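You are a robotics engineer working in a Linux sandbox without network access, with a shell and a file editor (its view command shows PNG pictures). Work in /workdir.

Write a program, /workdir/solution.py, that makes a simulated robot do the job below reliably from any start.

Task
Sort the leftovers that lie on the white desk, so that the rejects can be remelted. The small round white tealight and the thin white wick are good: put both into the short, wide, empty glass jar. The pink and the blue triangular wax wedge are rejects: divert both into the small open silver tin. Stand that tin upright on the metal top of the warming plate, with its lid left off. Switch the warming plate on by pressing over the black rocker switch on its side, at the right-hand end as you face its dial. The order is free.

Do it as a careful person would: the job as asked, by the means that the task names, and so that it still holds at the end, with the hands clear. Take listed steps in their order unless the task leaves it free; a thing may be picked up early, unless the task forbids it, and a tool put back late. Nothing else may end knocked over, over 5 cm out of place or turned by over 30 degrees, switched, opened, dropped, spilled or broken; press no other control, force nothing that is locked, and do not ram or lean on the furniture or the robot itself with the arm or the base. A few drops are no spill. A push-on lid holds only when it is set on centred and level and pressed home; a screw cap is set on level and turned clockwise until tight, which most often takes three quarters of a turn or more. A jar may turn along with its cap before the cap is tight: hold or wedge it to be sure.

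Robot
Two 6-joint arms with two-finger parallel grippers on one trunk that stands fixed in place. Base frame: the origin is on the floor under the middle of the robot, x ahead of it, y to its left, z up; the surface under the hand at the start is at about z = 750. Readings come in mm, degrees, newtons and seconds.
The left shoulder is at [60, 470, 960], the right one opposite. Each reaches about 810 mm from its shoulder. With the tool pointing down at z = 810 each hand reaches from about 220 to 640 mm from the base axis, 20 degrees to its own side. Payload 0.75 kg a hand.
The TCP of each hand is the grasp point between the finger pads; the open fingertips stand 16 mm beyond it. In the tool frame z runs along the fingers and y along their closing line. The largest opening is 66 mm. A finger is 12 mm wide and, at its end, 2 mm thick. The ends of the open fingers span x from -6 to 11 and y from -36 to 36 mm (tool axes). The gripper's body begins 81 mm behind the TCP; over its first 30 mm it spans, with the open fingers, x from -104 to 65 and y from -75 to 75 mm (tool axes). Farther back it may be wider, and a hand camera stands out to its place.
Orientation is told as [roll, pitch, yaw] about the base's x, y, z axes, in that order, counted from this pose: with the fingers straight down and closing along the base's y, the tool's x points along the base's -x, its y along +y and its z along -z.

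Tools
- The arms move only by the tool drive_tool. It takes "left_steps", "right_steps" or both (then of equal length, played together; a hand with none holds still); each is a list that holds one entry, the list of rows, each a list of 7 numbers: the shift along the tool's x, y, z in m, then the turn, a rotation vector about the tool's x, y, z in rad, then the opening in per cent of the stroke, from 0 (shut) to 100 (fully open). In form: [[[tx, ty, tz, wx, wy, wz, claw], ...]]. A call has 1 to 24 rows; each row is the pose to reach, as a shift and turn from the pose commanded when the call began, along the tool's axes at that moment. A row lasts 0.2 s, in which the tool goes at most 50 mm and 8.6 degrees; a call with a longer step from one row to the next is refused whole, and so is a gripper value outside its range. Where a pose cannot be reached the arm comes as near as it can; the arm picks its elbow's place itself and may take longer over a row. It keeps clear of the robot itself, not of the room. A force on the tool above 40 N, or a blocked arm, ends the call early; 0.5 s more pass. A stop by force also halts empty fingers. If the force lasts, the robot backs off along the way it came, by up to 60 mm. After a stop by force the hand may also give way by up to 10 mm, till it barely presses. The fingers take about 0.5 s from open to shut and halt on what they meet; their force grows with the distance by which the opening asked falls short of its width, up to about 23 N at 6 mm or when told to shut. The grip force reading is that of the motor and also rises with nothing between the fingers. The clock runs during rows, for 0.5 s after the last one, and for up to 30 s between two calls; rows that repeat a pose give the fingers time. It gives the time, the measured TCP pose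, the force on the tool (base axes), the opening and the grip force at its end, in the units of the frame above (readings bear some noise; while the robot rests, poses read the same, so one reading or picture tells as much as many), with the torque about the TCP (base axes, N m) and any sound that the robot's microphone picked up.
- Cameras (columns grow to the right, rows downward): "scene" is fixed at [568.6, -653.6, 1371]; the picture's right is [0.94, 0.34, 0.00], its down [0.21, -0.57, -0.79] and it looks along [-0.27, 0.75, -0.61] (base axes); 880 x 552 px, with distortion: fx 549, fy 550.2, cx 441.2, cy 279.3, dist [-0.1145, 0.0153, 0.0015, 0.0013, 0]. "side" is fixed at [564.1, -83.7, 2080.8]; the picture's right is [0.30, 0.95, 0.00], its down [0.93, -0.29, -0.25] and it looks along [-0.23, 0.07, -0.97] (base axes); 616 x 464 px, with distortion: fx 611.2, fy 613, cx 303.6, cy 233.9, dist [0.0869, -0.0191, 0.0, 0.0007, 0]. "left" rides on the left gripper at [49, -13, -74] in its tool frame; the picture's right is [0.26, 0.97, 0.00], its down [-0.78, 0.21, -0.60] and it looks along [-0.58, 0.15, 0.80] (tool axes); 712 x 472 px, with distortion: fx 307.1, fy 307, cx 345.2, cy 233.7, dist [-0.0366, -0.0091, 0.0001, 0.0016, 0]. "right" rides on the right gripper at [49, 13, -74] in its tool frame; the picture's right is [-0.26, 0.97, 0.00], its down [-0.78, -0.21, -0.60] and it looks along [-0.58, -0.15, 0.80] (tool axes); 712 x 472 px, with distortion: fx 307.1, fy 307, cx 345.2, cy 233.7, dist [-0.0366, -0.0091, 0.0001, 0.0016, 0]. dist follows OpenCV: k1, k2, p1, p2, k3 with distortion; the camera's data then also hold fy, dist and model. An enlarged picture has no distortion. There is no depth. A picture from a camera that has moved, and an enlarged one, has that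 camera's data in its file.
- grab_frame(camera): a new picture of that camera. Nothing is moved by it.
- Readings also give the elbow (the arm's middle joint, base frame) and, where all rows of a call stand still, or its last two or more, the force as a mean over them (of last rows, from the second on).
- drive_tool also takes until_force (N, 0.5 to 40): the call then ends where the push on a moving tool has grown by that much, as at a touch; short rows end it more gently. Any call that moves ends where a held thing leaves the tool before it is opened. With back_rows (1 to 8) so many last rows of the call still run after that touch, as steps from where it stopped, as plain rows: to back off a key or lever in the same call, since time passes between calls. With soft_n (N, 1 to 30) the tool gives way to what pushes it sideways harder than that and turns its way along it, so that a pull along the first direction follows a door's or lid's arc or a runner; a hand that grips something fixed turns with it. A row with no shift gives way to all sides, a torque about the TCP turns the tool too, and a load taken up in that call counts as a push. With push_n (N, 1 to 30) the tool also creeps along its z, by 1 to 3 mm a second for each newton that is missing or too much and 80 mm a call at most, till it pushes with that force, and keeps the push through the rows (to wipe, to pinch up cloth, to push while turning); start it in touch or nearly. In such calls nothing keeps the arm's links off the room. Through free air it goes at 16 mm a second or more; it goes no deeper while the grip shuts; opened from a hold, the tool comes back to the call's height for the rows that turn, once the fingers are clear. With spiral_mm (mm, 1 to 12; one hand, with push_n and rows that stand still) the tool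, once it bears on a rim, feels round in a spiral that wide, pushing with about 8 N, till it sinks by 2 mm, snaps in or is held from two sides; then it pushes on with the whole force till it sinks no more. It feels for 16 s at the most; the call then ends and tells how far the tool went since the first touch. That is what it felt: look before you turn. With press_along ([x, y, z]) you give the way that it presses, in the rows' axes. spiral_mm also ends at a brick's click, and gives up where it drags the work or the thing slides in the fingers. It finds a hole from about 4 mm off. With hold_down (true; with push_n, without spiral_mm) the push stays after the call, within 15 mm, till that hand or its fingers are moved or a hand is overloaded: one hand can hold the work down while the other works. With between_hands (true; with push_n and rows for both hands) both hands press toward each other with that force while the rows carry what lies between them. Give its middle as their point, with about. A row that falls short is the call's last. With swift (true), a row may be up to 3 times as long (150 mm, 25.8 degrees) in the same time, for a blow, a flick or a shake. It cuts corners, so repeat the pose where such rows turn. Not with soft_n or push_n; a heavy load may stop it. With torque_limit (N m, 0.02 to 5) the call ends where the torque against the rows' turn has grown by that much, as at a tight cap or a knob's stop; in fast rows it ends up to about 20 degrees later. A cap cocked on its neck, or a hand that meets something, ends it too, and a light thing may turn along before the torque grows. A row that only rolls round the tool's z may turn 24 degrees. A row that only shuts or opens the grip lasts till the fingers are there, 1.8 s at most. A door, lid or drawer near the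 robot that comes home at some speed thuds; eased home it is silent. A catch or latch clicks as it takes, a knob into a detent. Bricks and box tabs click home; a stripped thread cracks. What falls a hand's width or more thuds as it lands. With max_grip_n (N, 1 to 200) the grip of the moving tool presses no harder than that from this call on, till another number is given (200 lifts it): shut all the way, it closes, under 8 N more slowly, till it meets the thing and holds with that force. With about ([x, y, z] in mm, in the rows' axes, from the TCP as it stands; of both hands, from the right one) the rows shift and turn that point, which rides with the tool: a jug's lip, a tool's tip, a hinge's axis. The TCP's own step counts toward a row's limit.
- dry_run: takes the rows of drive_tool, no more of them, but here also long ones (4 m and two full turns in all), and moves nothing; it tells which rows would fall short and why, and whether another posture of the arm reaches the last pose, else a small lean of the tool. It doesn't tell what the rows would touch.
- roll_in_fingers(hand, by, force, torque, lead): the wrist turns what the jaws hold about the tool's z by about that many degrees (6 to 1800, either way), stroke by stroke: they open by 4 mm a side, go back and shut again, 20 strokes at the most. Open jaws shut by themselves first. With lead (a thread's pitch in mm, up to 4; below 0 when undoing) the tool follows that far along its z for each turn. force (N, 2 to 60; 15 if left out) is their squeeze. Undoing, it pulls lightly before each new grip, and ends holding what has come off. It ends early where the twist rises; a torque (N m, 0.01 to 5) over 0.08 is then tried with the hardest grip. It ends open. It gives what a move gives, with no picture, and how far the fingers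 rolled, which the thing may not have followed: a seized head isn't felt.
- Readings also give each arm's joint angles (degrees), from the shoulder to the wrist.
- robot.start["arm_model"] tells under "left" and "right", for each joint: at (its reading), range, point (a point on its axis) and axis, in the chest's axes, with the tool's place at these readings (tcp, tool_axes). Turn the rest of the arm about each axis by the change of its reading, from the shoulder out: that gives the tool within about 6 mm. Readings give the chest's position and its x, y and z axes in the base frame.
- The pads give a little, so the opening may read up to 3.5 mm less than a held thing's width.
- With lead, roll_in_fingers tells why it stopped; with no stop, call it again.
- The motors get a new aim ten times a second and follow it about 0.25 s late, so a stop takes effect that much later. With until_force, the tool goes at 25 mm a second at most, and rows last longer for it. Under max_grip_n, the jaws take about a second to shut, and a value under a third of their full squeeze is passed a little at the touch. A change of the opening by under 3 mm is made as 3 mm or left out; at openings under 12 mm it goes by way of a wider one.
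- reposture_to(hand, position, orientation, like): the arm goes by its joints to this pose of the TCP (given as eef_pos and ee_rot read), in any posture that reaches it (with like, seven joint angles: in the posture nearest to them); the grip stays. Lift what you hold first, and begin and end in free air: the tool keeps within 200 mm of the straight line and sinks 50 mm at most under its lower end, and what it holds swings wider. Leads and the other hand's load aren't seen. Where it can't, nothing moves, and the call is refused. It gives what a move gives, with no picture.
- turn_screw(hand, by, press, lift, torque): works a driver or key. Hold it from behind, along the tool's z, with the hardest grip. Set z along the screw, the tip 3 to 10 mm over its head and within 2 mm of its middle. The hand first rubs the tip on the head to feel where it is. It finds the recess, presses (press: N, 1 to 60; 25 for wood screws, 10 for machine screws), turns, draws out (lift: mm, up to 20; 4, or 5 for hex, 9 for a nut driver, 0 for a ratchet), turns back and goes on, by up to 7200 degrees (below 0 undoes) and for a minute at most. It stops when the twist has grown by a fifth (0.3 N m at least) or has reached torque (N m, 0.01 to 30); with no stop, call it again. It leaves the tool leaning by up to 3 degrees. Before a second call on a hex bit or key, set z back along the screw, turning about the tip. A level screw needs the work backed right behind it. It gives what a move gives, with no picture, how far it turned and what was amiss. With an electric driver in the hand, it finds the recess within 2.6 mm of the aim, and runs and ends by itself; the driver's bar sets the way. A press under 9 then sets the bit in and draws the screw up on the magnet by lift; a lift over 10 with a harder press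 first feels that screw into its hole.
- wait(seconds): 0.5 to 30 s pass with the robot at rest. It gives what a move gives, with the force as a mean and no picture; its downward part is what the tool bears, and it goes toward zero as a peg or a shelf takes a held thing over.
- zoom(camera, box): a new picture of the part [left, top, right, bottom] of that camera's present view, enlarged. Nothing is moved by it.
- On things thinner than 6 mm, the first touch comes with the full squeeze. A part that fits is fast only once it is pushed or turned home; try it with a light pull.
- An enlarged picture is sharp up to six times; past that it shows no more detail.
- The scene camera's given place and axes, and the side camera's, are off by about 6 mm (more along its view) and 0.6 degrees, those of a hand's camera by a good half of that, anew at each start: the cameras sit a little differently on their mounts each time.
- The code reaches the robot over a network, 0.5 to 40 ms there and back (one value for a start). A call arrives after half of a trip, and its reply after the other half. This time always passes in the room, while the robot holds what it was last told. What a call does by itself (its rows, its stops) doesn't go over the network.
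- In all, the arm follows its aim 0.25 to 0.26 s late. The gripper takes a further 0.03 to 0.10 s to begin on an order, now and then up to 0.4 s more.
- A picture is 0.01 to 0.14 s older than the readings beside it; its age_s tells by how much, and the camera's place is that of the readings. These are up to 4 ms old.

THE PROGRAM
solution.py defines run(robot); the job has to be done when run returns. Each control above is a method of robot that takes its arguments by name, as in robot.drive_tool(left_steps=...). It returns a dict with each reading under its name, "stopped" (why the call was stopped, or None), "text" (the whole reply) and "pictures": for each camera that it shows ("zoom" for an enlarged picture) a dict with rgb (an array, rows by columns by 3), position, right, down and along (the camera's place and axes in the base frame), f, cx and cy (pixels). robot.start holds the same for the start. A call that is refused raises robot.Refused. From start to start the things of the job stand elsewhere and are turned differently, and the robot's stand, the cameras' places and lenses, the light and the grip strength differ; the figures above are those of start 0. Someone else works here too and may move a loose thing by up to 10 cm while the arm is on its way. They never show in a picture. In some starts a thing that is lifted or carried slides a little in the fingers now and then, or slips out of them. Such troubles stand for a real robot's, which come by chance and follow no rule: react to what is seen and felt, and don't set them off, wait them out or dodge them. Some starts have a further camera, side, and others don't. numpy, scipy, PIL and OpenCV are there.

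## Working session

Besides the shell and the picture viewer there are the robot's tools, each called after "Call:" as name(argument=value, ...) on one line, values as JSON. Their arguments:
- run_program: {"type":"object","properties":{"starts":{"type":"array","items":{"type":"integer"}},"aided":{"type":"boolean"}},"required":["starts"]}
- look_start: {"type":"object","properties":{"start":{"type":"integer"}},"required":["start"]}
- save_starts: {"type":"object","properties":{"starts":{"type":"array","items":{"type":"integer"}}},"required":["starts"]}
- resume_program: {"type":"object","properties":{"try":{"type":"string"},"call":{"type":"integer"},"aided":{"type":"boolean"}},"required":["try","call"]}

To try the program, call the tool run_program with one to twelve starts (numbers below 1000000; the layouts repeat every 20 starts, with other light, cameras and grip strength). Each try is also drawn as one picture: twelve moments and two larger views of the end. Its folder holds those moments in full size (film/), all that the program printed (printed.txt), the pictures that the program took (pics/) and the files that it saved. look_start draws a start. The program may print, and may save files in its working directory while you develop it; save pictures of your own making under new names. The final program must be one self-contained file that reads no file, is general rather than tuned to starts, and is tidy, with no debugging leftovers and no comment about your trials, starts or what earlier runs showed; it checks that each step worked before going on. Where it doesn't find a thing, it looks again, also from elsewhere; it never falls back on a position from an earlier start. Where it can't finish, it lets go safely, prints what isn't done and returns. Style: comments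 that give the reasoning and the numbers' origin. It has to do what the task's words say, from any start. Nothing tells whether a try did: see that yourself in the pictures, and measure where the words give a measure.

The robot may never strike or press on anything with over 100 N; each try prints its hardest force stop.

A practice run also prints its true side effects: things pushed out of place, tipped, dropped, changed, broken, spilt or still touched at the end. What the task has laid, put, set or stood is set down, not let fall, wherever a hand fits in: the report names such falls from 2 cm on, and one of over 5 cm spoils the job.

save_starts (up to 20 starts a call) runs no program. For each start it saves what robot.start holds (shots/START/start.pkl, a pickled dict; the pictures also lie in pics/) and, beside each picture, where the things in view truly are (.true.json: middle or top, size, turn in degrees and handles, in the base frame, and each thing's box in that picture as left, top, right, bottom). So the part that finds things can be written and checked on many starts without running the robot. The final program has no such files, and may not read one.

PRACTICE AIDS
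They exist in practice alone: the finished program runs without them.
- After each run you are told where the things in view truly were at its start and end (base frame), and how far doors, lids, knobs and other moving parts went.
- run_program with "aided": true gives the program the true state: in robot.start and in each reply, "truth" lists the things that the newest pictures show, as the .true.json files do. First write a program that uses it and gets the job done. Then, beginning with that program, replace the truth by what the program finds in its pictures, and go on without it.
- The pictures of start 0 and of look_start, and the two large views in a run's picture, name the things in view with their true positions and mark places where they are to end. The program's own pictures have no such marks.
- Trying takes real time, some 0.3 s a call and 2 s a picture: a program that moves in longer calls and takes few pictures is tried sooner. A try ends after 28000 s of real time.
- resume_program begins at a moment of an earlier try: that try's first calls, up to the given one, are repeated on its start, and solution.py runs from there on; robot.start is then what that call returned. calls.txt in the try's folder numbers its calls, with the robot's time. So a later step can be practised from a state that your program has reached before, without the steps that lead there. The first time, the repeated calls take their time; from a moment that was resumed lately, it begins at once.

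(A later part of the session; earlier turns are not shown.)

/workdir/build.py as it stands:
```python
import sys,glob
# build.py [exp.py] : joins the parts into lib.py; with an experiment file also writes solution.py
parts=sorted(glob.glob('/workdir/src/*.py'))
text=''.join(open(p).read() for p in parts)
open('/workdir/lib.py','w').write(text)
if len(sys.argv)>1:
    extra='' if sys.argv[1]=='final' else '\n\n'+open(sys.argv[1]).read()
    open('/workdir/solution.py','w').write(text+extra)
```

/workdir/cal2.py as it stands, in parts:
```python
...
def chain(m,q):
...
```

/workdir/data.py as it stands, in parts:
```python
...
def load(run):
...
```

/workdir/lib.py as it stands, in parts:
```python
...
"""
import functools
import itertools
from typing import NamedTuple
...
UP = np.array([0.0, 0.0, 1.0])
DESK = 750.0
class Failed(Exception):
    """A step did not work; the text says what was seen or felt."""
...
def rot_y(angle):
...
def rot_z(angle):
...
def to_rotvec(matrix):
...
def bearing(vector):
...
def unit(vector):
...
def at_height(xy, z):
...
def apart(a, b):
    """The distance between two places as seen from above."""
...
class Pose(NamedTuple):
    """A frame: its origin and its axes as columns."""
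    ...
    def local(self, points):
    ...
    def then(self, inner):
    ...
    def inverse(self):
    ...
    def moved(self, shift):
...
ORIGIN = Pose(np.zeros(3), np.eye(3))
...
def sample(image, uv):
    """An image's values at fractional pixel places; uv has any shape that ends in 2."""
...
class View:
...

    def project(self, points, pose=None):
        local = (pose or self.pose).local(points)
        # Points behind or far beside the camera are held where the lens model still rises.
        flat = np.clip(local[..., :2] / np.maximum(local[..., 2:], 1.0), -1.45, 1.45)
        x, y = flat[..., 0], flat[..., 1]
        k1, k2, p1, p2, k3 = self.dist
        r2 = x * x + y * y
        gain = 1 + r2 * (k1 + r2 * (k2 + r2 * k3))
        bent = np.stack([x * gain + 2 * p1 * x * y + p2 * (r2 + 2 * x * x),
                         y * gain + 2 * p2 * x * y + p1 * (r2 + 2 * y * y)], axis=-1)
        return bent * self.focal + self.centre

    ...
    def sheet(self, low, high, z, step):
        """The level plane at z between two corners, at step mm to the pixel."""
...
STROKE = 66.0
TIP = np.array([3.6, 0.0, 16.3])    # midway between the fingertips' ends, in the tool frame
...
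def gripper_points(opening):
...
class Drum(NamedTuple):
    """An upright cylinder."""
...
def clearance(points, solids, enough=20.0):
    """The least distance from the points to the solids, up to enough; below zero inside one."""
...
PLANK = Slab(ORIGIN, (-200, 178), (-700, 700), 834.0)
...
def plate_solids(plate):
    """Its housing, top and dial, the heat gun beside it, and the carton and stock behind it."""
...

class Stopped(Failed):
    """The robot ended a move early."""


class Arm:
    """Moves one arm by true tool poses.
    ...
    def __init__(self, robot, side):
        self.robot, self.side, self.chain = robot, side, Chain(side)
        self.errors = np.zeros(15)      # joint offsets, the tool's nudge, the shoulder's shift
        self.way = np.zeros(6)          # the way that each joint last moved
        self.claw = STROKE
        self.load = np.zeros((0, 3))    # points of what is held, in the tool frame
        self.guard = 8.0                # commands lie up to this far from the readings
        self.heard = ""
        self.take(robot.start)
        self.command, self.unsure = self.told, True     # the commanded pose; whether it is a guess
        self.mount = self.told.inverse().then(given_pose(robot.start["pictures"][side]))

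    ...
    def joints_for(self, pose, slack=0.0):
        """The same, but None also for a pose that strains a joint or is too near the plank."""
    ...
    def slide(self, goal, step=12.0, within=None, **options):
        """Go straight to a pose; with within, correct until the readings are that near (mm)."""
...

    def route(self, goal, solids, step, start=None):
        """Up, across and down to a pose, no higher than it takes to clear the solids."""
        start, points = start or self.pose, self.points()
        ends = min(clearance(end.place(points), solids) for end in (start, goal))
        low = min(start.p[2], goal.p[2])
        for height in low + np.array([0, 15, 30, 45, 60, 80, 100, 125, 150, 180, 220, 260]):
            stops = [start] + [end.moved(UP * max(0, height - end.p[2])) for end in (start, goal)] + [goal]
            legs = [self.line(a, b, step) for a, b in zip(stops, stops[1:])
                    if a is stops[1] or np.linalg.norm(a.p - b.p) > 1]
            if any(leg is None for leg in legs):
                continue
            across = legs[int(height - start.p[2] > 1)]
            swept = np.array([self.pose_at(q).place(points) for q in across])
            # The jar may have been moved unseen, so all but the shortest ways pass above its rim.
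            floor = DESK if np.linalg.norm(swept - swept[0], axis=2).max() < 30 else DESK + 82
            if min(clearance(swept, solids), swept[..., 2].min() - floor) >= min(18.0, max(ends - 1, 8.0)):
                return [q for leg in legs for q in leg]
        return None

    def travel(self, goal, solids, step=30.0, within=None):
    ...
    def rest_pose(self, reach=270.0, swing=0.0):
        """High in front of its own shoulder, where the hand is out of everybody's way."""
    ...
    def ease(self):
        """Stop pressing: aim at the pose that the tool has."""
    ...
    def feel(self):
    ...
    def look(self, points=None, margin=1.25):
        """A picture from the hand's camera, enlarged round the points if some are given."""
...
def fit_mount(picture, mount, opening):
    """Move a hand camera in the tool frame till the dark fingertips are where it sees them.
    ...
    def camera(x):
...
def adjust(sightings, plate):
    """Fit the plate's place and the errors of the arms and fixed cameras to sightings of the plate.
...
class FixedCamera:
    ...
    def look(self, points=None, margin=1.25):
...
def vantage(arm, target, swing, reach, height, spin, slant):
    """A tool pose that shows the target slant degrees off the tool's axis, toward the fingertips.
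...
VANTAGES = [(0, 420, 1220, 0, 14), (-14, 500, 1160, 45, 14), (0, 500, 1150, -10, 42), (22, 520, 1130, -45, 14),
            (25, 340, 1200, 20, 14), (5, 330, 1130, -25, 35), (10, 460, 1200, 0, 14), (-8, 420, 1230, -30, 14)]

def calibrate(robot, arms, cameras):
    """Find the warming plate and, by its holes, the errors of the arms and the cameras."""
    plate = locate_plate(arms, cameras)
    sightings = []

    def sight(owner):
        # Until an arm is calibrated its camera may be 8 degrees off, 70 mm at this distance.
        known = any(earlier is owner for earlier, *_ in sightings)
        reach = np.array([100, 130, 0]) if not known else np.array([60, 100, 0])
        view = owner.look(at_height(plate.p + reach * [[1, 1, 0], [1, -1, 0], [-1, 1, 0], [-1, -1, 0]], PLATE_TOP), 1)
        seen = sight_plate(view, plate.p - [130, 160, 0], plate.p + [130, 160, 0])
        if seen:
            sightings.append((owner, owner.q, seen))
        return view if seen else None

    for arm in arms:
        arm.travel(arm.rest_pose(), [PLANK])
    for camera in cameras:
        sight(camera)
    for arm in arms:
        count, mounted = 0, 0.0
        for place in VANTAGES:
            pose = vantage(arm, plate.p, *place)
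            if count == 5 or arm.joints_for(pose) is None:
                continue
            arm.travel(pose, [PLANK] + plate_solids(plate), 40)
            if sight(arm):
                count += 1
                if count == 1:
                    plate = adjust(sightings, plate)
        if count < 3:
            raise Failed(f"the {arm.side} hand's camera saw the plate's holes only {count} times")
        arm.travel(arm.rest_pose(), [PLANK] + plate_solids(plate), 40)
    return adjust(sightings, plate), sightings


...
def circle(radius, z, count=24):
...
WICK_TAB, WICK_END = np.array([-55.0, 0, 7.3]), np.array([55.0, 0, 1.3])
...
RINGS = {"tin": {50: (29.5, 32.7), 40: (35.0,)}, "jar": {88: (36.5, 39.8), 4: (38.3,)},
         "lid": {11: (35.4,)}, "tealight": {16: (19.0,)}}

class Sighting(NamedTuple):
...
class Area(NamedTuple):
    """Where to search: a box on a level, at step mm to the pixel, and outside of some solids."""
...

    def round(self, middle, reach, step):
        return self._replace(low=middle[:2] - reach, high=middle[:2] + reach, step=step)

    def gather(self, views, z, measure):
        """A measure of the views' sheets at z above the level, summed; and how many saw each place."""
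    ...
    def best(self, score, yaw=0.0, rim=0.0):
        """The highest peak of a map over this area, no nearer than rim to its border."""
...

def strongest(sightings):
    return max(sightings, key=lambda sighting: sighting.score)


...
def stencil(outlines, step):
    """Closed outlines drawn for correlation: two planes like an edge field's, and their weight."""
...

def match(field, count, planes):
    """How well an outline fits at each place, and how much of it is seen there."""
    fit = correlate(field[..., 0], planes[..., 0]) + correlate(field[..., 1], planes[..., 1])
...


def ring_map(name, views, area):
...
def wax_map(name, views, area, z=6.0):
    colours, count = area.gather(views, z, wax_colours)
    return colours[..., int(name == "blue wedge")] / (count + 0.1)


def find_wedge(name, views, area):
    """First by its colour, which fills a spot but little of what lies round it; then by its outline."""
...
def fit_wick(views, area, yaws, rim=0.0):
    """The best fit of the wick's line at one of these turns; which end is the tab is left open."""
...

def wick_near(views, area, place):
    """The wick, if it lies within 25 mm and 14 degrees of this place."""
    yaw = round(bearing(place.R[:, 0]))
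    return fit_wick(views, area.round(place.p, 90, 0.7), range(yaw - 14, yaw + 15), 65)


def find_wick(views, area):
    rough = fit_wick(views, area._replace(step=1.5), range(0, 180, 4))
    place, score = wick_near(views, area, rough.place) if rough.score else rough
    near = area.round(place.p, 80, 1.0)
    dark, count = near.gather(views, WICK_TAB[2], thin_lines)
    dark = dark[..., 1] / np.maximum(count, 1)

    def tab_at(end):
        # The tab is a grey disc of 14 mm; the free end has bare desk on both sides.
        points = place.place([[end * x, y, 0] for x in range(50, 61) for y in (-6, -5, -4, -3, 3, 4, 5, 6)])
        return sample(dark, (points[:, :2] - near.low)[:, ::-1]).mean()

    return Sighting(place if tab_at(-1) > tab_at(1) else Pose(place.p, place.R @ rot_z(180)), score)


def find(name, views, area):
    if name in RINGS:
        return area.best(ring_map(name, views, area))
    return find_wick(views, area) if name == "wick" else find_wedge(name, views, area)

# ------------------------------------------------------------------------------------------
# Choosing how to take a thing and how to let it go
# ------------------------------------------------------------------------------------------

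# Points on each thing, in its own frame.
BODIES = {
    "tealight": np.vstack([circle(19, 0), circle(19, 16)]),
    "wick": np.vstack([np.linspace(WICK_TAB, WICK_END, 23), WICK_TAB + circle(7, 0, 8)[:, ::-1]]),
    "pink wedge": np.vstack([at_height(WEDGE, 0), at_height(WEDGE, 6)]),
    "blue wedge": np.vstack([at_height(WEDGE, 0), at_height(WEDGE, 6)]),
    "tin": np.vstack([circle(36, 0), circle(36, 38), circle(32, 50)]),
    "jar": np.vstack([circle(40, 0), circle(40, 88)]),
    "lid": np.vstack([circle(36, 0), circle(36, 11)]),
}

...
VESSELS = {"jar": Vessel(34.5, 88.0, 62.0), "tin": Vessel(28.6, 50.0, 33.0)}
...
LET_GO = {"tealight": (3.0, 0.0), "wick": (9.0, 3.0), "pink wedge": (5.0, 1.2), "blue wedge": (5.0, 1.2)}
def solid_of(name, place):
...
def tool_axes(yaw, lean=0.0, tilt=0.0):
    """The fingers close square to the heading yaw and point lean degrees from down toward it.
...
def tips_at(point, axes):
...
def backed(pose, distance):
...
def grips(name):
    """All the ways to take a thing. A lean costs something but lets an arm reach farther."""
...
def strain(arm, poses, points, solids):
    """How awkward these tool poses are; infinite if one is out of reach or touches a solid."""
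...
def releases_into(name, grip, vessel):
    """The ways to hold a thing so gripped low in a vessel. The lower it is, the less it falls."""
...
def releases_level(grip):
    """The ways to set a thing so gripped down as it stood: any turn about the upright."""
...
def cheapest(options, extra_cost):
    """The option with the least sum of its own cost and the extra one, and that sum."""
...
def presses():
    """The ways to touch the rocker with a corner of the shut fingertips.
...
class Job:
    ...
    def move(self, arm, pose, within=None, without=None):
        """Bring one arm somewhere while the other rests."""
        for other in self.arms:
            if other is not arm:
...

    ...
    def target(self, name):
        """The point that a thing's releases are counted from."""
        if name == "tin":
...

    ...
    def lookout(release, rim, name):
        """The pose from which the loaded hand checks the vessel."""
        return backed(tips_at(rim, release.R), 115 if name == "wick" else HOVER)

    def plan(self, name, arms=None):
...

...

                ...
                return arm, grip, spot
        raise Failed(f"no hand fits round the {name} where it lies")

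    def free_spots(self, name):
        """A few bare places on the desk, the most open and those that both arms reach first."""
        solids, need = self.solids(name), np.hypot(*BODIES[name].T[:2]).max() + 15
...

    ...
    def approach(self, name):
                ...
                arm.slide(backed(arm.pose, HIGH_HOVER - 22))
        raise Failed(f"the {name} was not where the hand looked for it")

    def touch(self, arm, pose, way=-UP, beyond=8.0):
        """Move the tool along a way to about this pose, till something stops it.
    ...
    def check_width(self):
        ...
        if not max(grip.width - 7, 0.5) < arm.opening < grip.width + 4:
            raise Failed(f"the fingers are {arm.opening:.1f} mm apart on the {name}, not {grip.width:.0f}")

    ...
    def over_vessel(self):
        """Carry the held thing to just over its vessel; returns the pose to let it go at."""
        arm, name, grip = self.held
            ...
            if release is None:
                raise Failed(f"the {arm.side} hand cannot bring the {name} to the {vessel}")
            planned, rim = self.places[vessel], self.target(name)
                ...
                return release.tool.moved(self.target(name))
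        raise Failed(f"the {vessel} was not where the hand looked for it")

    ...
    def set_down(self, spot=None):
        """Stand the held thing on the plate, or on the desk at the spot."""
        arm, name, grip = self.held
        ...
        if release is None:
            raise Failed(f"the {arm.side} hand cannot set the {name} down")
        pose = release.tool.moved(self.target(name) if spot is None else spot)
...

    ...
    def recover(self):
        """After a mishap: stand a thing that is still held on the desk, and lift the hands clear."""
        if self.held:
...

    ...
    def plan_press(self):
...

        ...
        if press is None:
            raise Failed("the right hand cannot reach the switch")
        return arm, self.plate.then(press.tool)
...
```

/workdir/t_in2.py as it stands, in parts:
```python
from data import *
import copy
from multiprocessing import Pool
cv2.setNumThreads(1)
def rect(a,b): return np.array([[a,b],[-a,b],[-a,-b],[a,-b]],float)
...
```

```bash
cd /workdir && cp -r src /tmp/src_bak1 && python3 - <<'E'
import re
def sub(f,a,b,cnt=1):
    t=open(f).read(); assert t.count(a)>=1,(f,a); open(f,'w').write(t.replace(a,b,cnt))
sub('src/a_geom.py','import functools\n','import copy\nimport functools\n')
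sub('src/c_view.py','''    def project(self, points, pose=None):''','''    def within(self, frame):
        """The same view with that frame for its room, so that sheets lie in the frame's planes."""
        view = copy.copy(self)
        view.pose = frame.inverse().then(self.pose)
        return view

    def project(self, points, pose=None):''')
sub('src/g_find.py','''    def round(self, middle, reach, step):
        return self._replace(low=middle[:2] - reach, high=middle[:2] + reach, step=step)
''','''    def round(self, middle, reach, step):
        """The square about a point, on the same level and outside of the same solids."""
        return self._replace(low=middle[:2] - reach, high=middle[:2] + reach, step=step)
''')
sub('src/g_find.py','''def strongest(sightings):''','''def square(middle, reach, step=0.5, solids=()):
    """The area about a point, on that point's level."""
    return Area(middle[:2] - reach, middle[:2] + reach, middle[2], step, tuple(solids))


def strongest(sightings):''')
sub('src/g_find.py','''def match(field, count, planes):''','''def oblong(length, width, yaw=0.0):
    return np.array([[1, 1], [-1, 1], [-1, -1], [1, -1]]) * [length / 2, width / 2] @ rot_z(yaw)[:2, :2].T


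def match(field, count, planes):''')
t=open('src/g_find.py').read()
i=t.index('def wick_near');t=t[:i]+'''def wick_near(views, area, place):
    """The wick, if it lies within 25 mm and 14 degrees of this place."""
    yaw = round(bearing(place.R[:, 0]))
    place, score = fit_wick(views, area.round(place.p, 90, 0.7), range(yaw - 14, yaw + 15), 65)
    if not score:
        return Sighting(place, score)
    near = area.round(place.p, 80, 1.0)
    dark, count = near.gather(views, WICK_TAB[2], thin_lines)
    # The tab is a grey disc of 14 mm; the free end has bare desk on both sides.
    beside = np.array([[x, y, 0] for x in range(50, 61) for y in (-6, -5, -4, -3, 3, 4, 5, 6)])
    ends = (place.place([-beside, beside])[..., :2] - near.low)[..., ::-1]
    tab, other = sample(dark[..., 1] / np.maximum(count, 1), ends).mean(axis=1)
    turned = other > tab + 0.05 and sample(count, ends).min() > 0.5
    return Sighting(Pose(place.p, place.R @ rot_z(180 * turned)), score)


def find_wick(views, area):
    rough = fit_wick(views, area._replace(step=1.5), range(0, 180, 4))
    return wick_near(views, area, rough.place) if rough.score else rough


# The least score that counts as a sighting: above what shadows and other things' edges give.
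# Big things come first, for each one that is found is ruled out as a place for the rest.
LEAST = {"jar": 0.14, "tin": 0.14, "lid": 0.17, "tealight": 0.22, "pink wedge": 0.25, "blue wedge": 0.25,
         "wick": 0.38}


def find(name, views, area, near=None):
    """A thing's place in an area, or None. Near is a place that the wick is expected at."""
    if name in RINGS:
        place, score = area.best(ring_map(name, views, area))
    elif name == "wick":
        place, score = wick_near(views, area, near) if near else find_wick(views, area)
    else:
        place, score = find_wedge(name, views, area)
    return place if score > LEAST[name] else None


def lies_inside(name, view, foot):
    """Whether a view from above shows a thing in the vessel that stands at foot."""
    if name == "tealight":
        # A ring near the middle of the jar's 7 mm thick floor, and white against that grey floor.
        area = square(foot + 7 * UP, 60)
        place, score = area.best(ring_map(name, [view], area), rim=40)
        wax, floor = (np.median(sample(view.grey, view.project(place.place(circle(r, 16))))) for r in (14, 23))
        return score > LEAST[name] and wax > 1.15 * floor
    if name == "wick":
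        # All of the jar's own edges are round, and the wick runs straight through its middle.
        area = square(foot, 60)
        field, count = area.gather([view], 50, edge_field)
        maps = (match(field, count, stencil([oblong(50, 2.8, yaw)], area.step)) for yaw in range(0, 180, 3))
        return max(area.best(fit / (seen + 0.25), rim=42).score for fit, seen in maps) > 0.3
    # A tenth of a wedge's 780 square mm, seen through the tin's mouth.
    area = square(foot, 85)
    colour = wax_map(name, [view], area, 50)
    mouth = np.hypot(*(np.indices(colour.shape) * area.step - 85)) < 28
    return colour[mouth].sum() * area.step ** 2 > 78


# Two upright faces of the plate's housing, as frames with x down and z out of the face:
# at the middle of the black panel round the rocker, and at the POWER lamp beside the dial.
PANEL = Pose(np.array([154.0, 20.3, -57.7]), np.array([[0.0, 0, 1], [0, 1, 0], [-1, 0, 0]]))
LAMP = Pose(np.array([-93.5, -81.0, -65.0]), np.array([[0.0, 1, 0], [0, 0, -1], [-1, 0, 0]]))


def panel_shift(view, plate):
    """How far the switch's panel is seen from where the plate's frame puts it; None if unseen."""
    face, area = plate.then(PANEL), square(np.zeros(3), 50)
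    field, count = area.gather([view.within(face)], 0, edge_field)
    fit, seen = match(field, count, stencil([oblong(37.5, 61.5)], area.step))
    place, score = area.best(fit / (seen + 0.25), rim=40)
    return face.R @ place.p if score > 0.45 else None


def lamp_is_lit(view, plate):
    """Unlit the lamp is dark red, a third as green as the light housing; lit it outshines it."""
    green = view.within(plate.then(LAMP)).sheet([-30, -30], [30, 30], 0, 0.5).rgb[..., 1]
    distance = np.hypot(*(np.indices(green.shape) * 0.5 - 30))
    return np.median(green[distance < 3.5]) > 0.75 * np.percentile(green[distance > 12], 90)

'''
open('src/g_find.py','w').write(t)
E
cat > src/i_job.py <<'E'

# ------------------------------------------------------------------------------------------
# Keeping track of the desk
# ------------------------------------------------------------------------------------------

GOES_INTO = {"tealight": "jar", "wick": "jar", "pink wedge": "tin", "blue wedge": "tin"}
AREA = np.array([[185.0, -440.0], [690.0, 440.0]])      # the part of the desk that is searched
TILES = [(300, -280), (300, 0), (300, 280), (540, -260), (540, -20)]     # the fixed cameras' parts of it
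# Where each hand looks down at it: x, y and the lean toward +x. Each sees a strip across the desk.
OVERVIEWS = {"left": [(240, 260, -5), (390, 260, 0), (400, 30, 12), (240, 30, -3)],
             "right": [(240, -250, -5), (400, -250, 0), (560, -230, 18), (300, -40, 3)]}


def overview(arm, x, y, lean, distance=290.0):
    return backed(tips_at([x, y, DESK], rot_y(-lean) @ tool_axes(arm.chain.sign * 15)), distance)


def looking_down(arm, point, distance):
    """The steepest pose within reach from which a hand's camera sees a point, or None."""
    for lean in (-8, 10, 25, 40):
        pose = backed(tips_at(point, tool_axes(bearing(point - arm.chain.shoulder), lean)), distance)
        if arm.joints_for(pose) is not None:
            return pose
    return None


def has_moved(before, after, distance):
    return apart(before.p, after.p) > distance or np.linalg.norm(to_rotvec(before.R.T @ after.R)) > 1.5 * distance


class Desk:
    """The arms, the cameras and what is known of the things before them."""

    def __init__(self, robot):
        self.robot = robot
        self.arms = [Arm(robot, side) for side in ("left", "right")]
        self.cameras = [FixedCamera(robot, name) for name in ("scene", "side") if name in robot.start["pictures"]]
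        self.plate = None
        self.places = {}        # where things were last seen standing
        self.done = set()
        self.held = None        # (arm, name, grip)

    def prepare(self):
        for arm in self.arms:
            mount, agreement = fit_mount(self.robot.start["pictures"][arm.side], arm.mount, arm.opening)
            if agreement < 0.6:
                # Something dark behind the fingertips hides their outline; the desk does not.
                self.move(arm, overview(arm, *OVERVIEWS[arm.side][1]))
                picture = self.robot.grab_frame(camera=arm.side)["pictures"][arm.side]
                mount, agreement = fit_mount(picture, arm.mount, arm.opening)
            if agreement > 0.4:
                arm.mount = mount
        self.plate = calibrate(self.arms, self.cameras)
        self.survey()

    def solids(self, without=None):
        solids = [PLANK] + (plate_solids(self.plate) if self.plate else [])
        solids += [solid_of(name, place) for name, place in self.places.items() if name != without]
        if "wick" in self.done and "jar" in self.places:
            solids.append(Drum(self.places["jar"].p, 55, 868.0))    # its end may stand out of the jar
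        return solids

    def move(self, arm, pose, within=None):
        """Bring one arm somewhere while the other rests."""
        for other in self.arms:
            if other is not arm:
                self.rest(other)
        arm.travel(pose, self.solids(), 20 if len(arm.load) else 35, within)

    def rest(self, arm):
        if np.linalg.norm(arm.pose.p - arm.rest_pose().p) > 30:
            arm.travel(arm.rest_pose(), self.solids(), 40)

    def survey(self, again=False):
        """Find all that is still to be handled; again, from nearer and from other places."""
        for arm in self.arms:
            self.rest(arm)
        views = [camera.look(circle(165, DESK, 8) + [x, y, 0], 1.0) for camera in self.cameras for x, y in TILES]
        for arm in self.arms:
            arm.claw = STROKE
            for x, y, lean in OVERVIEWS[arm.side]:
                pose = overview(arm, x + 50 * again, y + 70 * again * arm.chain.sign, lean + 8 * again, 290 - 40 * again)
                if arm.joints_for(pose) is not None:
                    self.move(arm, pose)
                    views.append(arm.look())
        self.places = {}
        for name in LEAST:
            if name not in GOES_INTO or name not in self.done:
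                place = find(name, views, Area(*AREA, solids=tuple(self.solids())))
                if name == "tin":
                    place = find(name, views, square(self.plate.p, 130, 1.0)) or place
                if place:
                    self.places[name] = place

    def seek(self, name):
        """Make sure that a thing's place is known."""
        for again in (False, True):
            if name not in self.places and not self.held:
                self.survey(again)
        if name not in self.places:
            raise Failed(f"the {name} is not to be seen")

    def spot(self, arm, name):
        """Measure a thing's place with a hand's camera. Returns the view, or None if it has gone."""
        before, view = self.places.pop(name), arm.look()
        place = find(name, [view], square(before.p, 85), before)
        if place and apart(place.p, before.p) < (25 if name == "wick" else 12):
            self.places[name] = place
            return view
        if self.held:
            self.follow_up(arm, name, before.p)
        return None

    def follow_up(self, arm, name, last):
        """Look for a vessel round its last place, low enough for what is held to take no harm."""
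        views = []
        for shift in ((0, 0, 0), (0, 80, 0), (70, 0, 0), (0, -80, 0), (-50, 0, 0)):
            pose = looking_down(arm, last + shift, 200 + 50 * (self.held[1] == "wick"))
            if pose:
                self.move(arm, pose)
                views.append(arm.look())
        views += [camera.look(last + circle(165, 0, 8), 1.0) for camera in self.cameras]
        place = find(name, views, square(last, 160, 1.0, self.solids() if last[2] == DESK else ()))
        if place:
            self.places[name] = place

    def has_arrived(self, name):
        """Look from above whether a thing is in its vessel, or the tin on the plate's metal top."""
        vessel = GOES_INTO.get(name, name)
        for _ in range(3):
            self.seek(vessel)
            rim = self.places[vessel].p + UP * VESSELS[vessel].rim
            arms = sorted(self.arms, key=lambda arm: apart(arm.pose.p, rim))
            arm = next((arm for arm in arms if looking_down(arm, rim, 80)), None)
            if arm is None:
                raise Failed(f"no hand can look into the {vessel}")
            arm.claw = STROKE
            self.move(arm, looking_down(arm, rim, 80))
            view = self.spot(arm, vessel)
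            if view and name == "tin":
                # The top is 200 by 104 mm and the tin's foot 72 mm across.
                return bool(np.all(np.abs(self.plate.local(self.places[name].p)) < [64, 16, 1]))
            if view:
                return lies_inside(name, view, self.places[vessel].p)
        raise Failed(f"the {vessel} was not where the hand looked for it")


# ------------------------------------------------------------------------------------------
# The job
# ------------------------------------------------------------------------------------------

HOVER = 65.0        # from this far back along the tool the camera sees a thing whole, above the fingers
HIGH_HOVER = 100.0  # and from this far its neighbours too
# The steps in their order, each with what should be done before it. The wick would be in the
# tealight's way, and the plate stays cold while hands work over it.
STEPS = {"tealight": (), "wick": ("tealight",), "pink wedge": (), "blue wedge": (),
         "tin": ("pink wedge", "blue wedge"), "switch": ("tin",)}


def lookout(release, rim, name):
    """The pose from which the loaded hand checks the vessel."""
    return backed(tips_at(rim, release.R), 115 if name == "wick" else HOVER)


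class Job(Desk):
    """Plans and carries out the steps."""

    def target(self, name):
        """The point that a thing's releases are counted from."""
        if name == "tin":
            return self.plate.p
        return self.places[GOES_INTO[name]].p + UP * VESSELS[GOES_INTO[name]].rim

    def plan_release(self, arm, name, grip, spot=None):
        """The best release at the thing's goal or, given a spot, on the desk there; and its cost."""
        target, vessel = (self.target(name), GOES_INTO.get(name)) if spot is None else (spot, None)
        options = releases_into(name, grip, VESSELS[vessel]) if vessel else releases_level(grip)
        points = gripper_points(grip.opening)
        solids = [solid for solid in self.solids(vessel) if not (isinstance(solid, Drum) and apart(solid.centre, target) < 1)]

        def extra(release):
            pose = release.tool.moved(target)
            poses = [pose, pose.moved(45 * UP)] + ([lookout(pose, target, name)] if vessel else [])
            return strain(arm, poses, points, solids)

        return cheapest(options, extra)

    def plan_grip(self, arm, name, spot):
        """The arm's best grip on a thing that is then to go to its goal or the spot; and its cost."""
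        place, solids, onward = self.places[name], self.solids(name), {}

        def extra(grip):
            pose = place.then(grip.tool)
            cost = strain(arm, [pose, backed(pose, 30), backed(pose, HIGH_HOVER), pose.moved(40 * UP)],
                          gripper_points(grip.opening), solids)
            # Grips that hold the thing alike are released alike.
            alike = tuple(np.round(grip.tool.local(np.zeros(3)) / 4)) + (grip.lean,)
            if cost < np.inf and alike not in onward:
                onward[alike] = self.plan_release(arm, name, grip, spot)[1]
            return cost + onward.get(alike, np.inf)

        return cheapest(grips(name), extra)

    def plan(self, name):
        """The arm and the grip for a thing, and a spot on the desk if it must be gripped anew there."""
        for spot in [None] + self.free_spots(name):
            (grip, _), arm = min(((self.plan_grip(arm, name, spot), arm) for arm in self.arms),
                                 key=lambda option: option[0][1])
            if grip:
                return arm, grip, spot
        raise Failed(f"no hand fits round the {name} where it lies")

    def free_spots(self, name):
        """A few bare places on the desk, the most open and those that both arms reach first."""
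        solids, need = self.solids(name), np.hypot(*BODIES[name].T[:2]).max() + 15
        spots = [np.array([x, y, DESK]) for x in range(250, 471, 20) for y in range(-260, 261, 20)]
        room = [clearance(spot, solids, need + 45) for spot in spots]
        chosen = []
        for spot, gap in sorted(zip(spots, room), key=lambda pair: 0.2 * apart(pair[0], [300, 0]) - pair[1]):
            if gap > need and len(chosen) < 4 and all(apart(spot, other) > 70 for other in chosen):
                chosen.append(spot)
        return chosen

    def plan_press(self):
        """The arm that reaches the switch, and its pose when it just touches the rocker."""
        arm, points = self.arms[1], gripper_points(0.0)
        behind_tips = points[points[:, 2] < TIP[2] - 14]

        def extra(press):
            pose = self.plate.then(press.tool)
            poses = [pose, backed(pose, HOVER), pose.moved(-6 * self.plate.R[:, 0])]
            return strain(arm, poses, behind_tips, self.solids())

        press, _ = cheapest(presses(), extra)
        if press is None:
            raise Failed("the right hand cannot reach the switch")
        return arm, self.plate.then(press.tool)

    def approach(self, name):
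        """Bring a hand over a thing, making sure from afar and from close by that it is still there."""
        for _ in range(4):
            self.seek(name)
            self.seek(GOES_INTO.get(name, name))
            arm, grip, spot = self.plan(name)
            arm.claw, planned = grip.opening, self.places[name]
            self.move(arm, backed(planned.then(grip.tool), HIGH_HOVER))
            if self.spot(arm, name) and not has_moved(planned, self.places[name], 6):
                planned = self.places[name]
                arm.slide(backed(planned.then(grip.tool), 22), within=1.5)
                if self.spot(arm, name) and not has_moved(planned, self.places[name], 4):
                    return arm, grip, spot
                arm.slide(backed(arm.pose, HIGH_HOVER - 22))
        raise Failed(f"the {name} was not where the hand looked for it")

    def pick(self, name):
        """Take a thing and lift it. Returns the spot to set it down at, if not at its goal."""
        arm, grip, spot = self.approach(name)
        pose = self.places.pop(name).then(grip.tool)
        if name in ("tealight", "tin"):
            arm.slide(pose, 8, within=1.5)
        else:
            arm.touch(pose)
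            # Tilted fingers would leave the desk as they shut, so these keep pressing on it.
            if abs(pose.R[2, 1]) < 0.1:
                arm.ease()
        self.hold(arm, name, grip)
        arm.grip(0)
        self.check_width()
        arm.slide(pose.moved(35 * UP), 8)
        self.check_width()
        return spot

    def hold(self, arm, name, grip):
        self.held, arm.load = (arm, name, grip), grip.tool.local(BODIES[name])

    def let_go(self, opening):
        arm = self.held[0]
        self.held, arm.load = None, NO_LOAD
        arm.grip(opening)

    def check_width(self):
        arm, name, grip = self.held
        # The pads give, so the opening reads less than the thing; shut on nothing it reads zero.
        if not max(grip.width - 7, 0.5) < arm.opening < grip.width + 4:
            raise Failed(f"the fingers are {arm.opening:.1f} mm apart on the {name}, not {grip.width:.0f}")

    def measure_hold(self):
        """A wedge passes the tin's neck with little to spare, so see how it lies in the fingers."""
        arm, name, grip = self.held
        self.check_width()
        if "wedge" in name:
            arm.load = NO_LOAD
            view = arm.look().within(arm.pose.then(grip.tool.inverse()))
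            place = find(name, [view], square(np.zeros(3), 70, 1.0))
            if place and not has_moved(ORIGIN, place, 16):
                grip = grip._replace(tool=place.inverse().then(grip.tool))
            self.hold(arm, name, grip)

    def over_vessel(self):
        """Carry the held thing to just over its vessel; returns the pose to let it go at."""
        vessel = GOES_INTO[self.held[1]]
        for _ in range(5):
            self.seek(vessel)
            self.measure_hold()
            arm, name, grip = self.held
            release, _ = self.plan_release(arm, name, grip)
            if release is None:
                raise Failed(f"the {arm.side} hand cannot bring the {name} to the {vessel}")
            planned, rim = self.places[vessel], self.target(name)
            self.move(arm, lookout(release.tool.moved(rim), rim, name))
            self.measure_hold()
            if not self.spot(arm, vessel) or has_moved(planned, self.places[vessel], 6):
                continue
            if has_moved(grip.tool, self.held[2].tool, 2.5):
                continue
            planned, rim = self.places[vessel], self.target(name)
            pose = release.tool.moved(rim)
            arm.travel(pose.moved(UP * (rim[2] + 12 - pose.place(arm.points())[:, 2].min())),
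                       self.solids(), 15, within=1.2)
            # Leaning with the wick, the hand hides the jar from its own camera.
            if name == "wick" or (self.spot(arm, vessel) and not has_moved(planned, self.places[vessel], 4)):
                return release.tool.moved(self.target(name))
        raise Failed(f"the {vessel} was not where the hand looked for it")

    def put_in(self):
        pose = self.over_vessel()
        arm, name, _ = self.held
        self.check_width()
        arm.slide(pose.moved(UP), 7)
        if name == "wick":
            # With its tab at the far wall, beside the tealight, it lies lowest across the jar.
            tab, tips = arm.pose.place([arm.load[0], TIP])
            way = unit(at_height(tab - tips, 0))
            arm.slide(pose.moved(UP + way * np.clip(25 - (tab - self.places["jar"].p) @ way, 0, 30)), 7)
        width = arm.opening
        self.let_go(width + 1.5 + LET_GO[name][0])
        if name == "wick":
            arm.slide(backed(arm.pose, 30), 8)
        else:
            # Fingers that have opened against the rim would lift the vessel, so they shut a
            # little before they rise. If they cannot, the thing is still between them.
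            arm.grip(width - 12)
            if arm.opening > width - 6:
                arm.slide(arm.pose.moved(5 * UP))
                arm.grip(width + 8)
                arm.grip(width - 12)
        arm.slide(arm.pose.moved(45 * UP), 10)

    def set_down(self, spot=None):
        """Stand the held thing on the plate, or on the desk at the spot."""
        arm, name, grip = self.held
        release, _ = self.plan_release(arm, name, grip, spot)
        if release is None:
            raise Failed(f"the {arm.side} hand cannot set the {name} down")
        pose = release.tool.moved(self.target(name) if spot is None else spot)
        self.move(arm, pose.moved(22 * UP))
        self.check_width()
        arm.touch(pose)
        arm.ease()
        self.let_go(grip.opening)
        self.places[name] = Pose(at_height(arm.pose.then(grip.tool.inverse()).p, self.target(name)[2] if spot is None else DESK),
                                 pose.R @ grip.tool.R.T)
        arm.slide(arm.pose.moved(30 * UP), 8)

    def deliver(self, name):
        for _ in range(3):
            if name not in self.places:
                self.survey()
            # A thing that slipped over its vessel may have fallen into it.
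            if name not in self.places and name in GOES_INTO and self.has_arrived(name):
                return
            spot = self.pick(name)
            if spot is None and name in GOES_INTO:
                self.put_in()
            else:
                self.set_down(spot)
            if spot is None and self.has_arrived(name):
                return
        raise Failed(f"the {name} is not seen at its goal")

    def switch_on(self):
        arm, pose = self.plan_press()
        inward = -self.plate.R[:, 0]
        arm.claw = 0.0
        for distance in (HOVER, HIGH_HOVER):
            self.move(arm, backed(pose, distance), within=1.5)
            shift = panel_shift(arm.look(), self.plate)
            if shift is not None:
                break
        else:
            raise Failed("the switch's panel is not to be seen")
        pose = pose.moved(shift)
        arm.slide(pose.moved(-9 * inward), 10, within=1.2)
        arm.slide(pose.moved(-5 * inward))
        arm.heard = ""
        # The rocker snaps over within 3 mm; 8 allows for all errors and presses with under 10 N.
        for depth in range(-2, 9, 2):
            arm.slide(pose.moved(depth * inward), onward=True)
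            if "click" in arm.heard:
                break
        arm.slide(pose.moved(-15 * inward), 8)
        arm.slide(backed(pose, HOVER))
        lamp = self.plate.then(LAMP)
        self.move(arm, vantage(arm, lamp.p, *VANTAGES[0]))
        if not lamp_is_lit(arm.look(lamp.place(circle(50, 0, 8))), self.plate):
            raise Failed("the POWER lamp is not lit")

    def recover(self):
        """After a mishap: stand a thing that is still held on the desk, and lift the hands clear."""
        if self.held:
            arm, name, grip = self.held
            arm.feel()
            if arm.opening > 0.5 and arm.pose.place(arm.load)[:, 2].min() > DESK + 12:
                with self.reporting(f"setting the {name} down again"):
                    arm.slide(arm.pose.moved(15 * UP))
                    spots = [spot for spot in self.free_spots(name) if self.plan_release(arm, name, grip, spot)[0]]
                    self.set_down(spots[0] if spots else at_height(arm.pose.p, DESK))
            if self.held:
                self.let_go(grip.opening)
        for arm in self.arms:
            if arm.pose.p[2] < 960:
                with self.reporting(f"lifting the {arm.side} hand"):
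                    arm.slide(backed(arm.pose, 25), 8)
                    arm.slide(arm.pose.moved(30 * UP))

    @contextlib.contextmanager
    def reporting(self, step):
        """Print why a step failed, and go on."""
        try:
            yield
        except (Failed, self.robot.Refused) as trouble:
            print(f"{step}: {trouble}")

    def attempt(self, step):
        for _ in range(3):
            with self.reporting(step):
                self.switch_on() if step == "switch" else self.deliver(step)
                self.done.add(step)
                return
            with self.reporting("recovering"):
                self.recover()

    def work(self):
        """Go through the steps in rounds. In the last, a step no longer waits for others."""
        for last_round in (False, False, True):
            todo = [step for step in STEPS if step not in self.done]
            for step in todo:
                if last_round or self.done.issuperset(STEPS[step]):
                    self.attempt(step)
            # The tin has stood unwatched since it was set down.
            if todo and "tin" in self.done:
                with self.reporting("tin"):
                    if not self.has_arrived("tin"):
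                        self.done.remove("tin")


def run(robot):
    job = Job(robot)
    with job.reporting("getting ready"):
        job.prepare()
        job.work()
    for arm in job.arms:
        with job.reporting("clearing the hands"):
            job.rest(arm)
    left = [step for step in STEPS if step not in job.done]
    print("Not done: " + ", ".join(left) if left else "All done.")
E
python3 - <<'E'
def sub(f,a,b,cnt=1):
    t=open(f).read(); assert t.count(a)>=1,(f,a); open(f,'w').write(t.replace(a,b,cnt))
sub('src/a_geom.py','import copy\n','import contextlib\nimport copy\n')
sub('src/e_arm.py','''class Stopped(Failed):''','''NO_LOAD = np.zeros((0, 3))


class Stopped(Failed):''')
sub('src/e_arm.py','self.load = np.zeros((0, 3))    #','self.load = NO_LOAD             #')
sub('src/e_arm.py','''    def route(self''','''    def touch(self, pose):
        """Lower the tool to about this pose, till something stops it.

        The arm gives 1 to 2 N for each mm that it is held back, so steps of 2 mm are gentle.
        """
        self.slide(pose.moved(6 * UP), 8, within=1.5)
        self.slide(pose.moved(3 * UP))
        force, lag = self.force[2], self.pose.p[2] - pose.p[2] - 3
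        for depth in range(0, 9, 2):
            self.slide(pose.moved(-depth * UP), onward=True)
            held_back = self.pose.p[2] - pose.p[2] + depth - min(lag, 1)
            if held_back > 3 or (held_back > 1 and self.force[2] - force > 3.5):
                break

    def route(self''')
sub('src/f_calib.py','def calibrate(robot, arms, cameras):','def calibrate(arms, cameras):')
sub('src/f_calib.py','return adjust(sightings, plate), sightings','return adjust(sightings, plate)')
sub('src/f_calib.py','count, mounted = 0, 0.0','count = 0')
sub('src/f_calib.py','        return view if seen else None','        return seen is not None')
E
cat > e_spy.py <<'E'
import pickle,time,sys
np.set_printoptions(precision=1,suppress=True,linewidth=200)
NAMES={'tealight':'tealight','empty candle jar':'jar','waxed wick':'wick','candle tin':'tin','candle tin lid':'lid'}
LOG=[];CALLS=[];JOB=[];TR=open('trace.txt','w')
def tr(*a): print(f'{SPY.t:5.0f}',*a,file=TR,flush=True)
class Spy:
    t=0
    def __init__(s,robot): s.r=robot;s.start=robot.start;s.Refused=robot.Refused;s.T={};s.raw={};s.W={};s.note(robot.start)
    def note(s,r):
        s.t=r.get('time_s',s.t)
        W=[t for t in r.get('truth',[]) if t['name']=='wax wedge' and t['centre'][1]<550]
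        if not s.W and len(W)==2: W.sort(key=lambda t:t['centre'][1]);s.W={'pink wedge':W[0],'blue wedge':W[1]}
        elif s.W and W:
            perm=min(itertools.permutations(s.W,len(W)),key=lambda pm:sum(np.linalg.norm(np.subtract(s.W[n]['centre'],t['centre']))**.5 for n,t in zip(pm,W)))
            for n,t in zip(perm,W): s.W[n]=t
        old=dict(s.T);s.T.update(s.W)
        for t in r.get('truth',[]):
            if t['name'] in NAMES: s.T[NAMES[t['name']]]=t
        for n,t in old.items():
            d=np.subtract(s.T[n]['centre'],t['centre'])
            if np.linalg.norm(d)>4 and JOB and n in JOB[0].places: tr('  MOVED',n,d,[int(np.linalg.norm(a.pose.p-t['centre'])) for a in JOB[0].arms])
    def __getattr__(s,n):
        f=getattr(s.r,n)
        def g(**k):
            r=f(**k);s.note(r);CALLS.append((n,k,r.get('text'),JOB and [(tuple(a.command),a.claw) for a in JOB[0].arms]))
            if r.get('stopped') or 'heard' in r.get('text',''): tr('  call',len(CALLS),r.get('stopped'),[l for l in r['text'].split('\n') if 'heard' in l])
            return r
        return g
def keep(tag,v,arm=None):
    j=JOB[0];d=dict(v.__dict__,pose=tuple(v.pose),rgb=cv2.imencode('.png',v.rgb.astype(np.uint8))[1],free=cv2.imencode('.png',v.free)[1],grey=None)
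    LOG.append(dict(tag=tag,view=d,T=dict(SPY.T),places={k:tuple(p) for k,p in j.places.items()},plate=j.plate and tuple(j.plate),arm=arm and (arm.side,tuple(arm.pose),arm.opening,arm.load),held=j.held and (j.held[1],tuple(j.held[2].tool)),done=set(j.done),call=len(CALLS)))
def wrap(cls,name,after=None,before=None):
    f=getattr(cls,name)
    def g(s,*a,**k):
        if before: before(s,*a)
        r=f(s,*a,**k)
        if after: after(s,r,*a)
        return r
    setattr(cls,name,g)
def caller():
    f=sys._getframe()
    while f:
        if f.f_code.co_name in('survey','spot','follow_up','measure_hold','switch_on'): return f.f_code.co_name+(' '+f.f_locals['name'] if f.f_code.co_name in('spot','measure_hold') else '')
        f=f.f_back
wrap(Arm,'look',lambda s,v,*a: caller() and keep(caller(),v,s))
wrap(FixedCamera,'look',lambda s,v,*a: caller() and keep(caller(),v))
wrap(Desk,'__init__',lambda s,r,*a:JOB.append(s))
def err(n,p):
    if n not in SPY.T: return ''
    t=SPY.T[n];return f' e{(p.p-t["centre"])[:2]}'+('' if n in RINGS else f'{(bearing(p.R[:,0])-t["yaw"]+180)%360-180:.0f}°')
def pl(n,p): return f'{n[:4]}{p.p[:2].round()}'+('' if n in RINGS else f'{bearing(p.R[:,0]):.0f}°')+('' if p.p[2]==DESK else '^')+err(n,p)
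wrap(Desk,'survey',lambda s,r,*a:tr('survey',len(CALLS),*[pl(n,p) for n,p in s.places.items()]))
wrap(Desk,'spot',lambda s,r,arm,n:tr(' spot',len(CALLS),bool(r),pl(n,s.places[n]) if n in s.places else n+' lost'))
wrap(Desk,'has_arrived',lambda s,r,n:tr('arrived',n,r,SPY.T.get(n,{}).get('centre'),SPY.T.get(n,{}).get('tilt')))
wrap(Job,'plan',lambda s,r,n:tr('plan',len(CALLS),n,r[0].side,'lean',r[1].lean,'w',r[1].width,r[1].opening,'tilt %.0f'%np.degrees(np.arcsin(r[1].tool.R[2,1])),r[2]))
wrap(Job,'pick',lambda s,r,n:tr(' picked',len(CALLS),s.held[0].opening))
wrap(Job,'measure_hold',lambda s,r:tr(' hold',s.held[0].opening,s.held[2].tool.inverse().p,'%.0f'%bearing(s.held[2].tool.R[:,1])))
wrap(Job,'let_go',before=lambda s,o:tr(' letgo',len(CALLS),s.held[0].opening,'lean %.0f'%np.degrees(np.arccos(-s.held[0].pose.R[2,2])),'low %.1f'%s.held[0].pose.place(s.held[0].load)[:,2].min()))
wrap(Job,'recover',before=lambda s:tr('RECOVER',len(CALLS),[a.pose.p for a in s.arms],[a.opening for a in s.arms]))
_ps=panel_shift
def panel_shift(v,p):
    r=_ps(v,p);tr('panel',r);return r
_run=run;_print=print
def print(*a,**k):
    _print(*a,**k)
    if 'file' not in k: tr('PRINT',*a)
def run(robot):
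    global SPY
    SPY=Spy(robot)
    try: _run(SPY)
    finally: pickle.dump(LOG,open('log.pkl','wb'));pickle.dump(CALLS,open('calls.pkl','wb'))
E
python3 build.py e_spy.py && python3 -c "import lib" && python3 -m pyflakes lib.py 2>/dev/null; df -h /workdir | tail -1; du -sh runs
```

```text
/dev/vda        252G  2.6G   79G   4% /
1.1G	runs
```

```bash
cd /workdir && cat > sub.py <<'E'
def sub(f,a,b,cnt=1):
    f='/workdir/src/'+f
    t=open(f).read(); assert t.count(a)>=1,(f,a); open(f,'w').write(t.replace(a,b,cnt))
E
python3 - <<'E'
from sub import sub
sub('g_find.py','''def find(name, views, area, near=None):
    """A thing's place in an area, or None. Near is a place that the wick is expected at."""
    if name in RINGS:
        place, score = area.best(ring_map(name, views, area))
    elif name == "wick":
        place, score = wick_near(views, area, near) if near else find_wick(views, area)
    else:
        place, score = find_wedge(name, views, area)
    return place if score > LEAST[name] else None
''','''def find(name, views, *areas, near=None):
    """A thing's place in one of the areas, or None. Near is where the wick is expected."""
    def sight(area):
        if name in RINGS:
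            return area.best(ring_map(name, views, area))
        if name == "wick":
            return wick_near(views, area, near) if near else find_wick(views, area)
        return find_wedge(name, views, area)

    place, score = strongest(map(sight, areas))
    return place if score > LEAST[name] else None
''')
sub('i_job.py','''                place = find(name, views, Area(*AREA, solids=tuple(self.solids())))
                if name == "tin":
                    place = find(name, views, square(self.plate.p, 130, 1.0)) or place
''','''                on_plate = [square(self.plate.p, 130, 1.0)] if name == "tin" else []
                place = find(name, views, Area(*AREA, solids=tuple(self.solids())), *on_plate)
''')
sub('i_job.py','square(before.p, 85), before)','square(before.p, 85), near=before)')
E
python3 build.py e_spy.py && python3 -c "import lib"
```

```text
(no output)
```

Call:
run_program(starts=[5,6], aided=true)

```text
start 5: the program ran to its end; ended at 335 s after 216 calls; force stops 0; side effects: none; picture: runs/017_start5/film.png
truly, at the start (base frame, mm): tealight middle [501.0, -178.0, 758.0], turned 108.0 degrees; empty candle jar middle [288.0, -158.0, 794.0], turned -159.0 degrees; waxed wick middle [436.0, -91.0, 758.0], turned -18.0 degrees; wax wedge middle [338.0, -11.0, 753.0], turned -96.0 degrees; candle tin middle [271.0, 120.0, 775.0], turned 120.0 degrees; wax wedge middle [290.0, 223.0, 753.0], turned -167.0 degrees; warming plate top [537.0, 159.0, 862.0], turned -82.0 degrees; warming plate switch middle [568.0, 6.0, 806.0], turned to -0.0 degrees (shut 0.0, open 24.0); warming plate dial middle [452.0, 125.0, 795.0], turned to 0.0 degrees (shut 0.0, open 210.0); warming plate middle [541.0, 151.0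, 806.0], turned -82.0 degrees; candle tin lid middle [550.0, -320.0, 755.0], turned -90.0 degrees
truly, at the end (base frame, mm): tealight middle [289.0, -161.0, 765.0], turned 138.0 degrees; empty candle jar middle [288.0, -158.0, 794.0], turned -159.0 degrees; waxed wick middle [275.0, -160.0, 821.0], turned 179.0 degrees; wax wedge middle [535.0, 157.0, 869.0], turned -135.0 degrees; candle tin middle [536.0, 158.0, 887.0], turned -135.0 degrees; wax wedge middle [537.0, 159.0, 875.0], turned -134.0 degrees; warming plate top [537.0, 159.0, 862.0], turned -82.0 degrees; warming plate switch middle [568.0, 6.0, 806.0], turned to 24.0 degrees (shut 0.0, open 24.0); heat gun switch middle [508.0, 491.0, 803.0], turned to -0.0 degrees (shut 0.0, open 24.0); heat gun middle [500.0, 452.0, 774.0], turned -103.0 degrees; heat gun cord middle [548.0, 701.0, 947.0]; wax wedge middle [261.0, 720.0, 753.0], turned 50.0 degrees; candle tin lid middle [550.0, -320.0, 755.0], turned -90.0 degrees; wax wedge middle [214.0, 726.0, 753.0], turned -75.0 degrees; wax wedge middle [303.0, 755.0, 753.0], turned -80.0 degrees; wax wedge middle [243.0, 760.0, 753.0], turned 110.0 degrees
truly, parts that move: warming plate switch turns from 0 (shut) to 24 (open) degrees: -0 at the start, -0 to 24 on the way, 24 at the end; warming plate dial turns from 0 (shut) to 210 (open) degrees: 0 at the start, 0 to 0 on the way, 0 at the end; heat gun switch turns from 0 (shut) to 24 (open) degrees: -0 at the start, -0 to -0 on the way, -0 at the end; front box flap turns from 0 (shut) to 200 (open) degrees: 181.1 at the start, 181.1 to 181.1 on the way, 181.1 at the end; tare key slides from 0 (shut) to 2 (open) mm: -0 at the start, -0 to -0 on the way, -0 at the end; left box flap turns from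 0 (shut) to 200 (open) degrees: 158.1 at the start, 158.1 to 158.1 on the way, 158.1 at the end
All done.

start 6: the program ran to its end; ended at 320 s after 201 calls; force stops 0; side effects: none; picture: runs/017_start6/film.png
truly, at the start (base frame, mm): tealight middle [457.0, -180.0, 758.0], turned -84.0 degrees; empty candle jar middle [303.0, -279.0, 794.0], turned -133.0 degrees; waxed wick middle [277.0, -127.0, 758.0], turned -13.0 degrees; wax wedge middle [354.0, -71.0, 753.0], turned 170.0 degrees; candle tin middle [264.0, -37.0, 775.0], turned 72.0 degrees; wax wedge middle [219.0, 76.0, 753.0], turned 139.0 degrees; warming plate top [537.0, 109.0, 862.0], turned -82.0 degrees; warming plate switch middle [568.0, -44.0, 806.0], turned to -0.0 degrees (shut 0.0, open 24.0); warming plate dial middle [452.0, 75.0, 795.0], turned to 0.0 degrees (shut 0.0, open 210.0); warming plate middle [541.0, 101.0, 806.0], turned -82.0 degrees; candle tin lid middle [550.0, -370.0, 755.0], turned -90.0 degrees; front box flap middle [771.0, -69.0, 974.0], turned to 181.1 degrees (shut 0.0, open 200.0)
truly, at the end (base frame, mm): tealight middle [300.0, -282.0, 765.0], turned -85.0 degrees; empty candle jar middle [303.0, -279.0, 794.0], turned -133.0 degrees; waxed wick middle [298.0, -279.0, 806.0], turned -179.0 degrees; wax wedge middle [537.0, 111.0, 869.0], turned -93.0 degrees; candle tin middle [536.0, 109.0, 887.0], turned 99.0 degrees; wax wedge middle [546.0, 114.0, 875.0], turned -102.0 degrees; warming plate top [537.0, 109.0, 862.0], turned -82.0 degrees; warming plate switch middle [568.0, -44.0, 806.0], turned to 24.0 degrees (shut 0.0, open 24.0); heat gun switch middle [508.0, 441.0, 803.0], turned to -0.0 degrees (shut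 0.0, open 24.0); heat gun cord middle [548.0, 651.0, 947.0]; heat gun middle [500.0, 402.0, 774.0], turned -103.0 degrees; wax wedge middle [261.0, 670.0, 753.0], turned 50.0 degrees; candle tin lid middle [550.0, -370.0, 755.0], turned -90.0 degrees; wax wedge middle [303.0, 705.0, 753.0], turned -80.0 degrees; wax wedge middle [214.0, 676.0, 753.0], turned -75.0 degrees; wax wedge middle [243.0, 710.0, 753.0], turned 110.0 degrees
truly, parts that move: warming plate switch turns from 0 (shut) to 24 (open) degrees: -0 at the start, -0 to 24 on the way, 24 at the end; warming plate dial turns from 0 (shut) to 210 (open) degrees: 0 at the start, 0 to 0 on the way, 0 at the end; front box flap turns from 0 (shut) to 200 (open) degrees: 181.1 at the start, 181.1 to 181.1 on the way, 181.1 at the end; heat gun switch turns from 0 (shut) to 24 (open) degrees: -0 at the start, -0 to -0 on the way, -0 at the end; tare key slides from 0 (shut) to 2 (open) mm: -0 at the start, -0 to -0 on the way, -0 at the end; left box flap turns from 0 (shut) to 200 (open) degrees: 158.1 at the start, 158.1 to 158.1 on the way, 158.1 at the end
All done.
```

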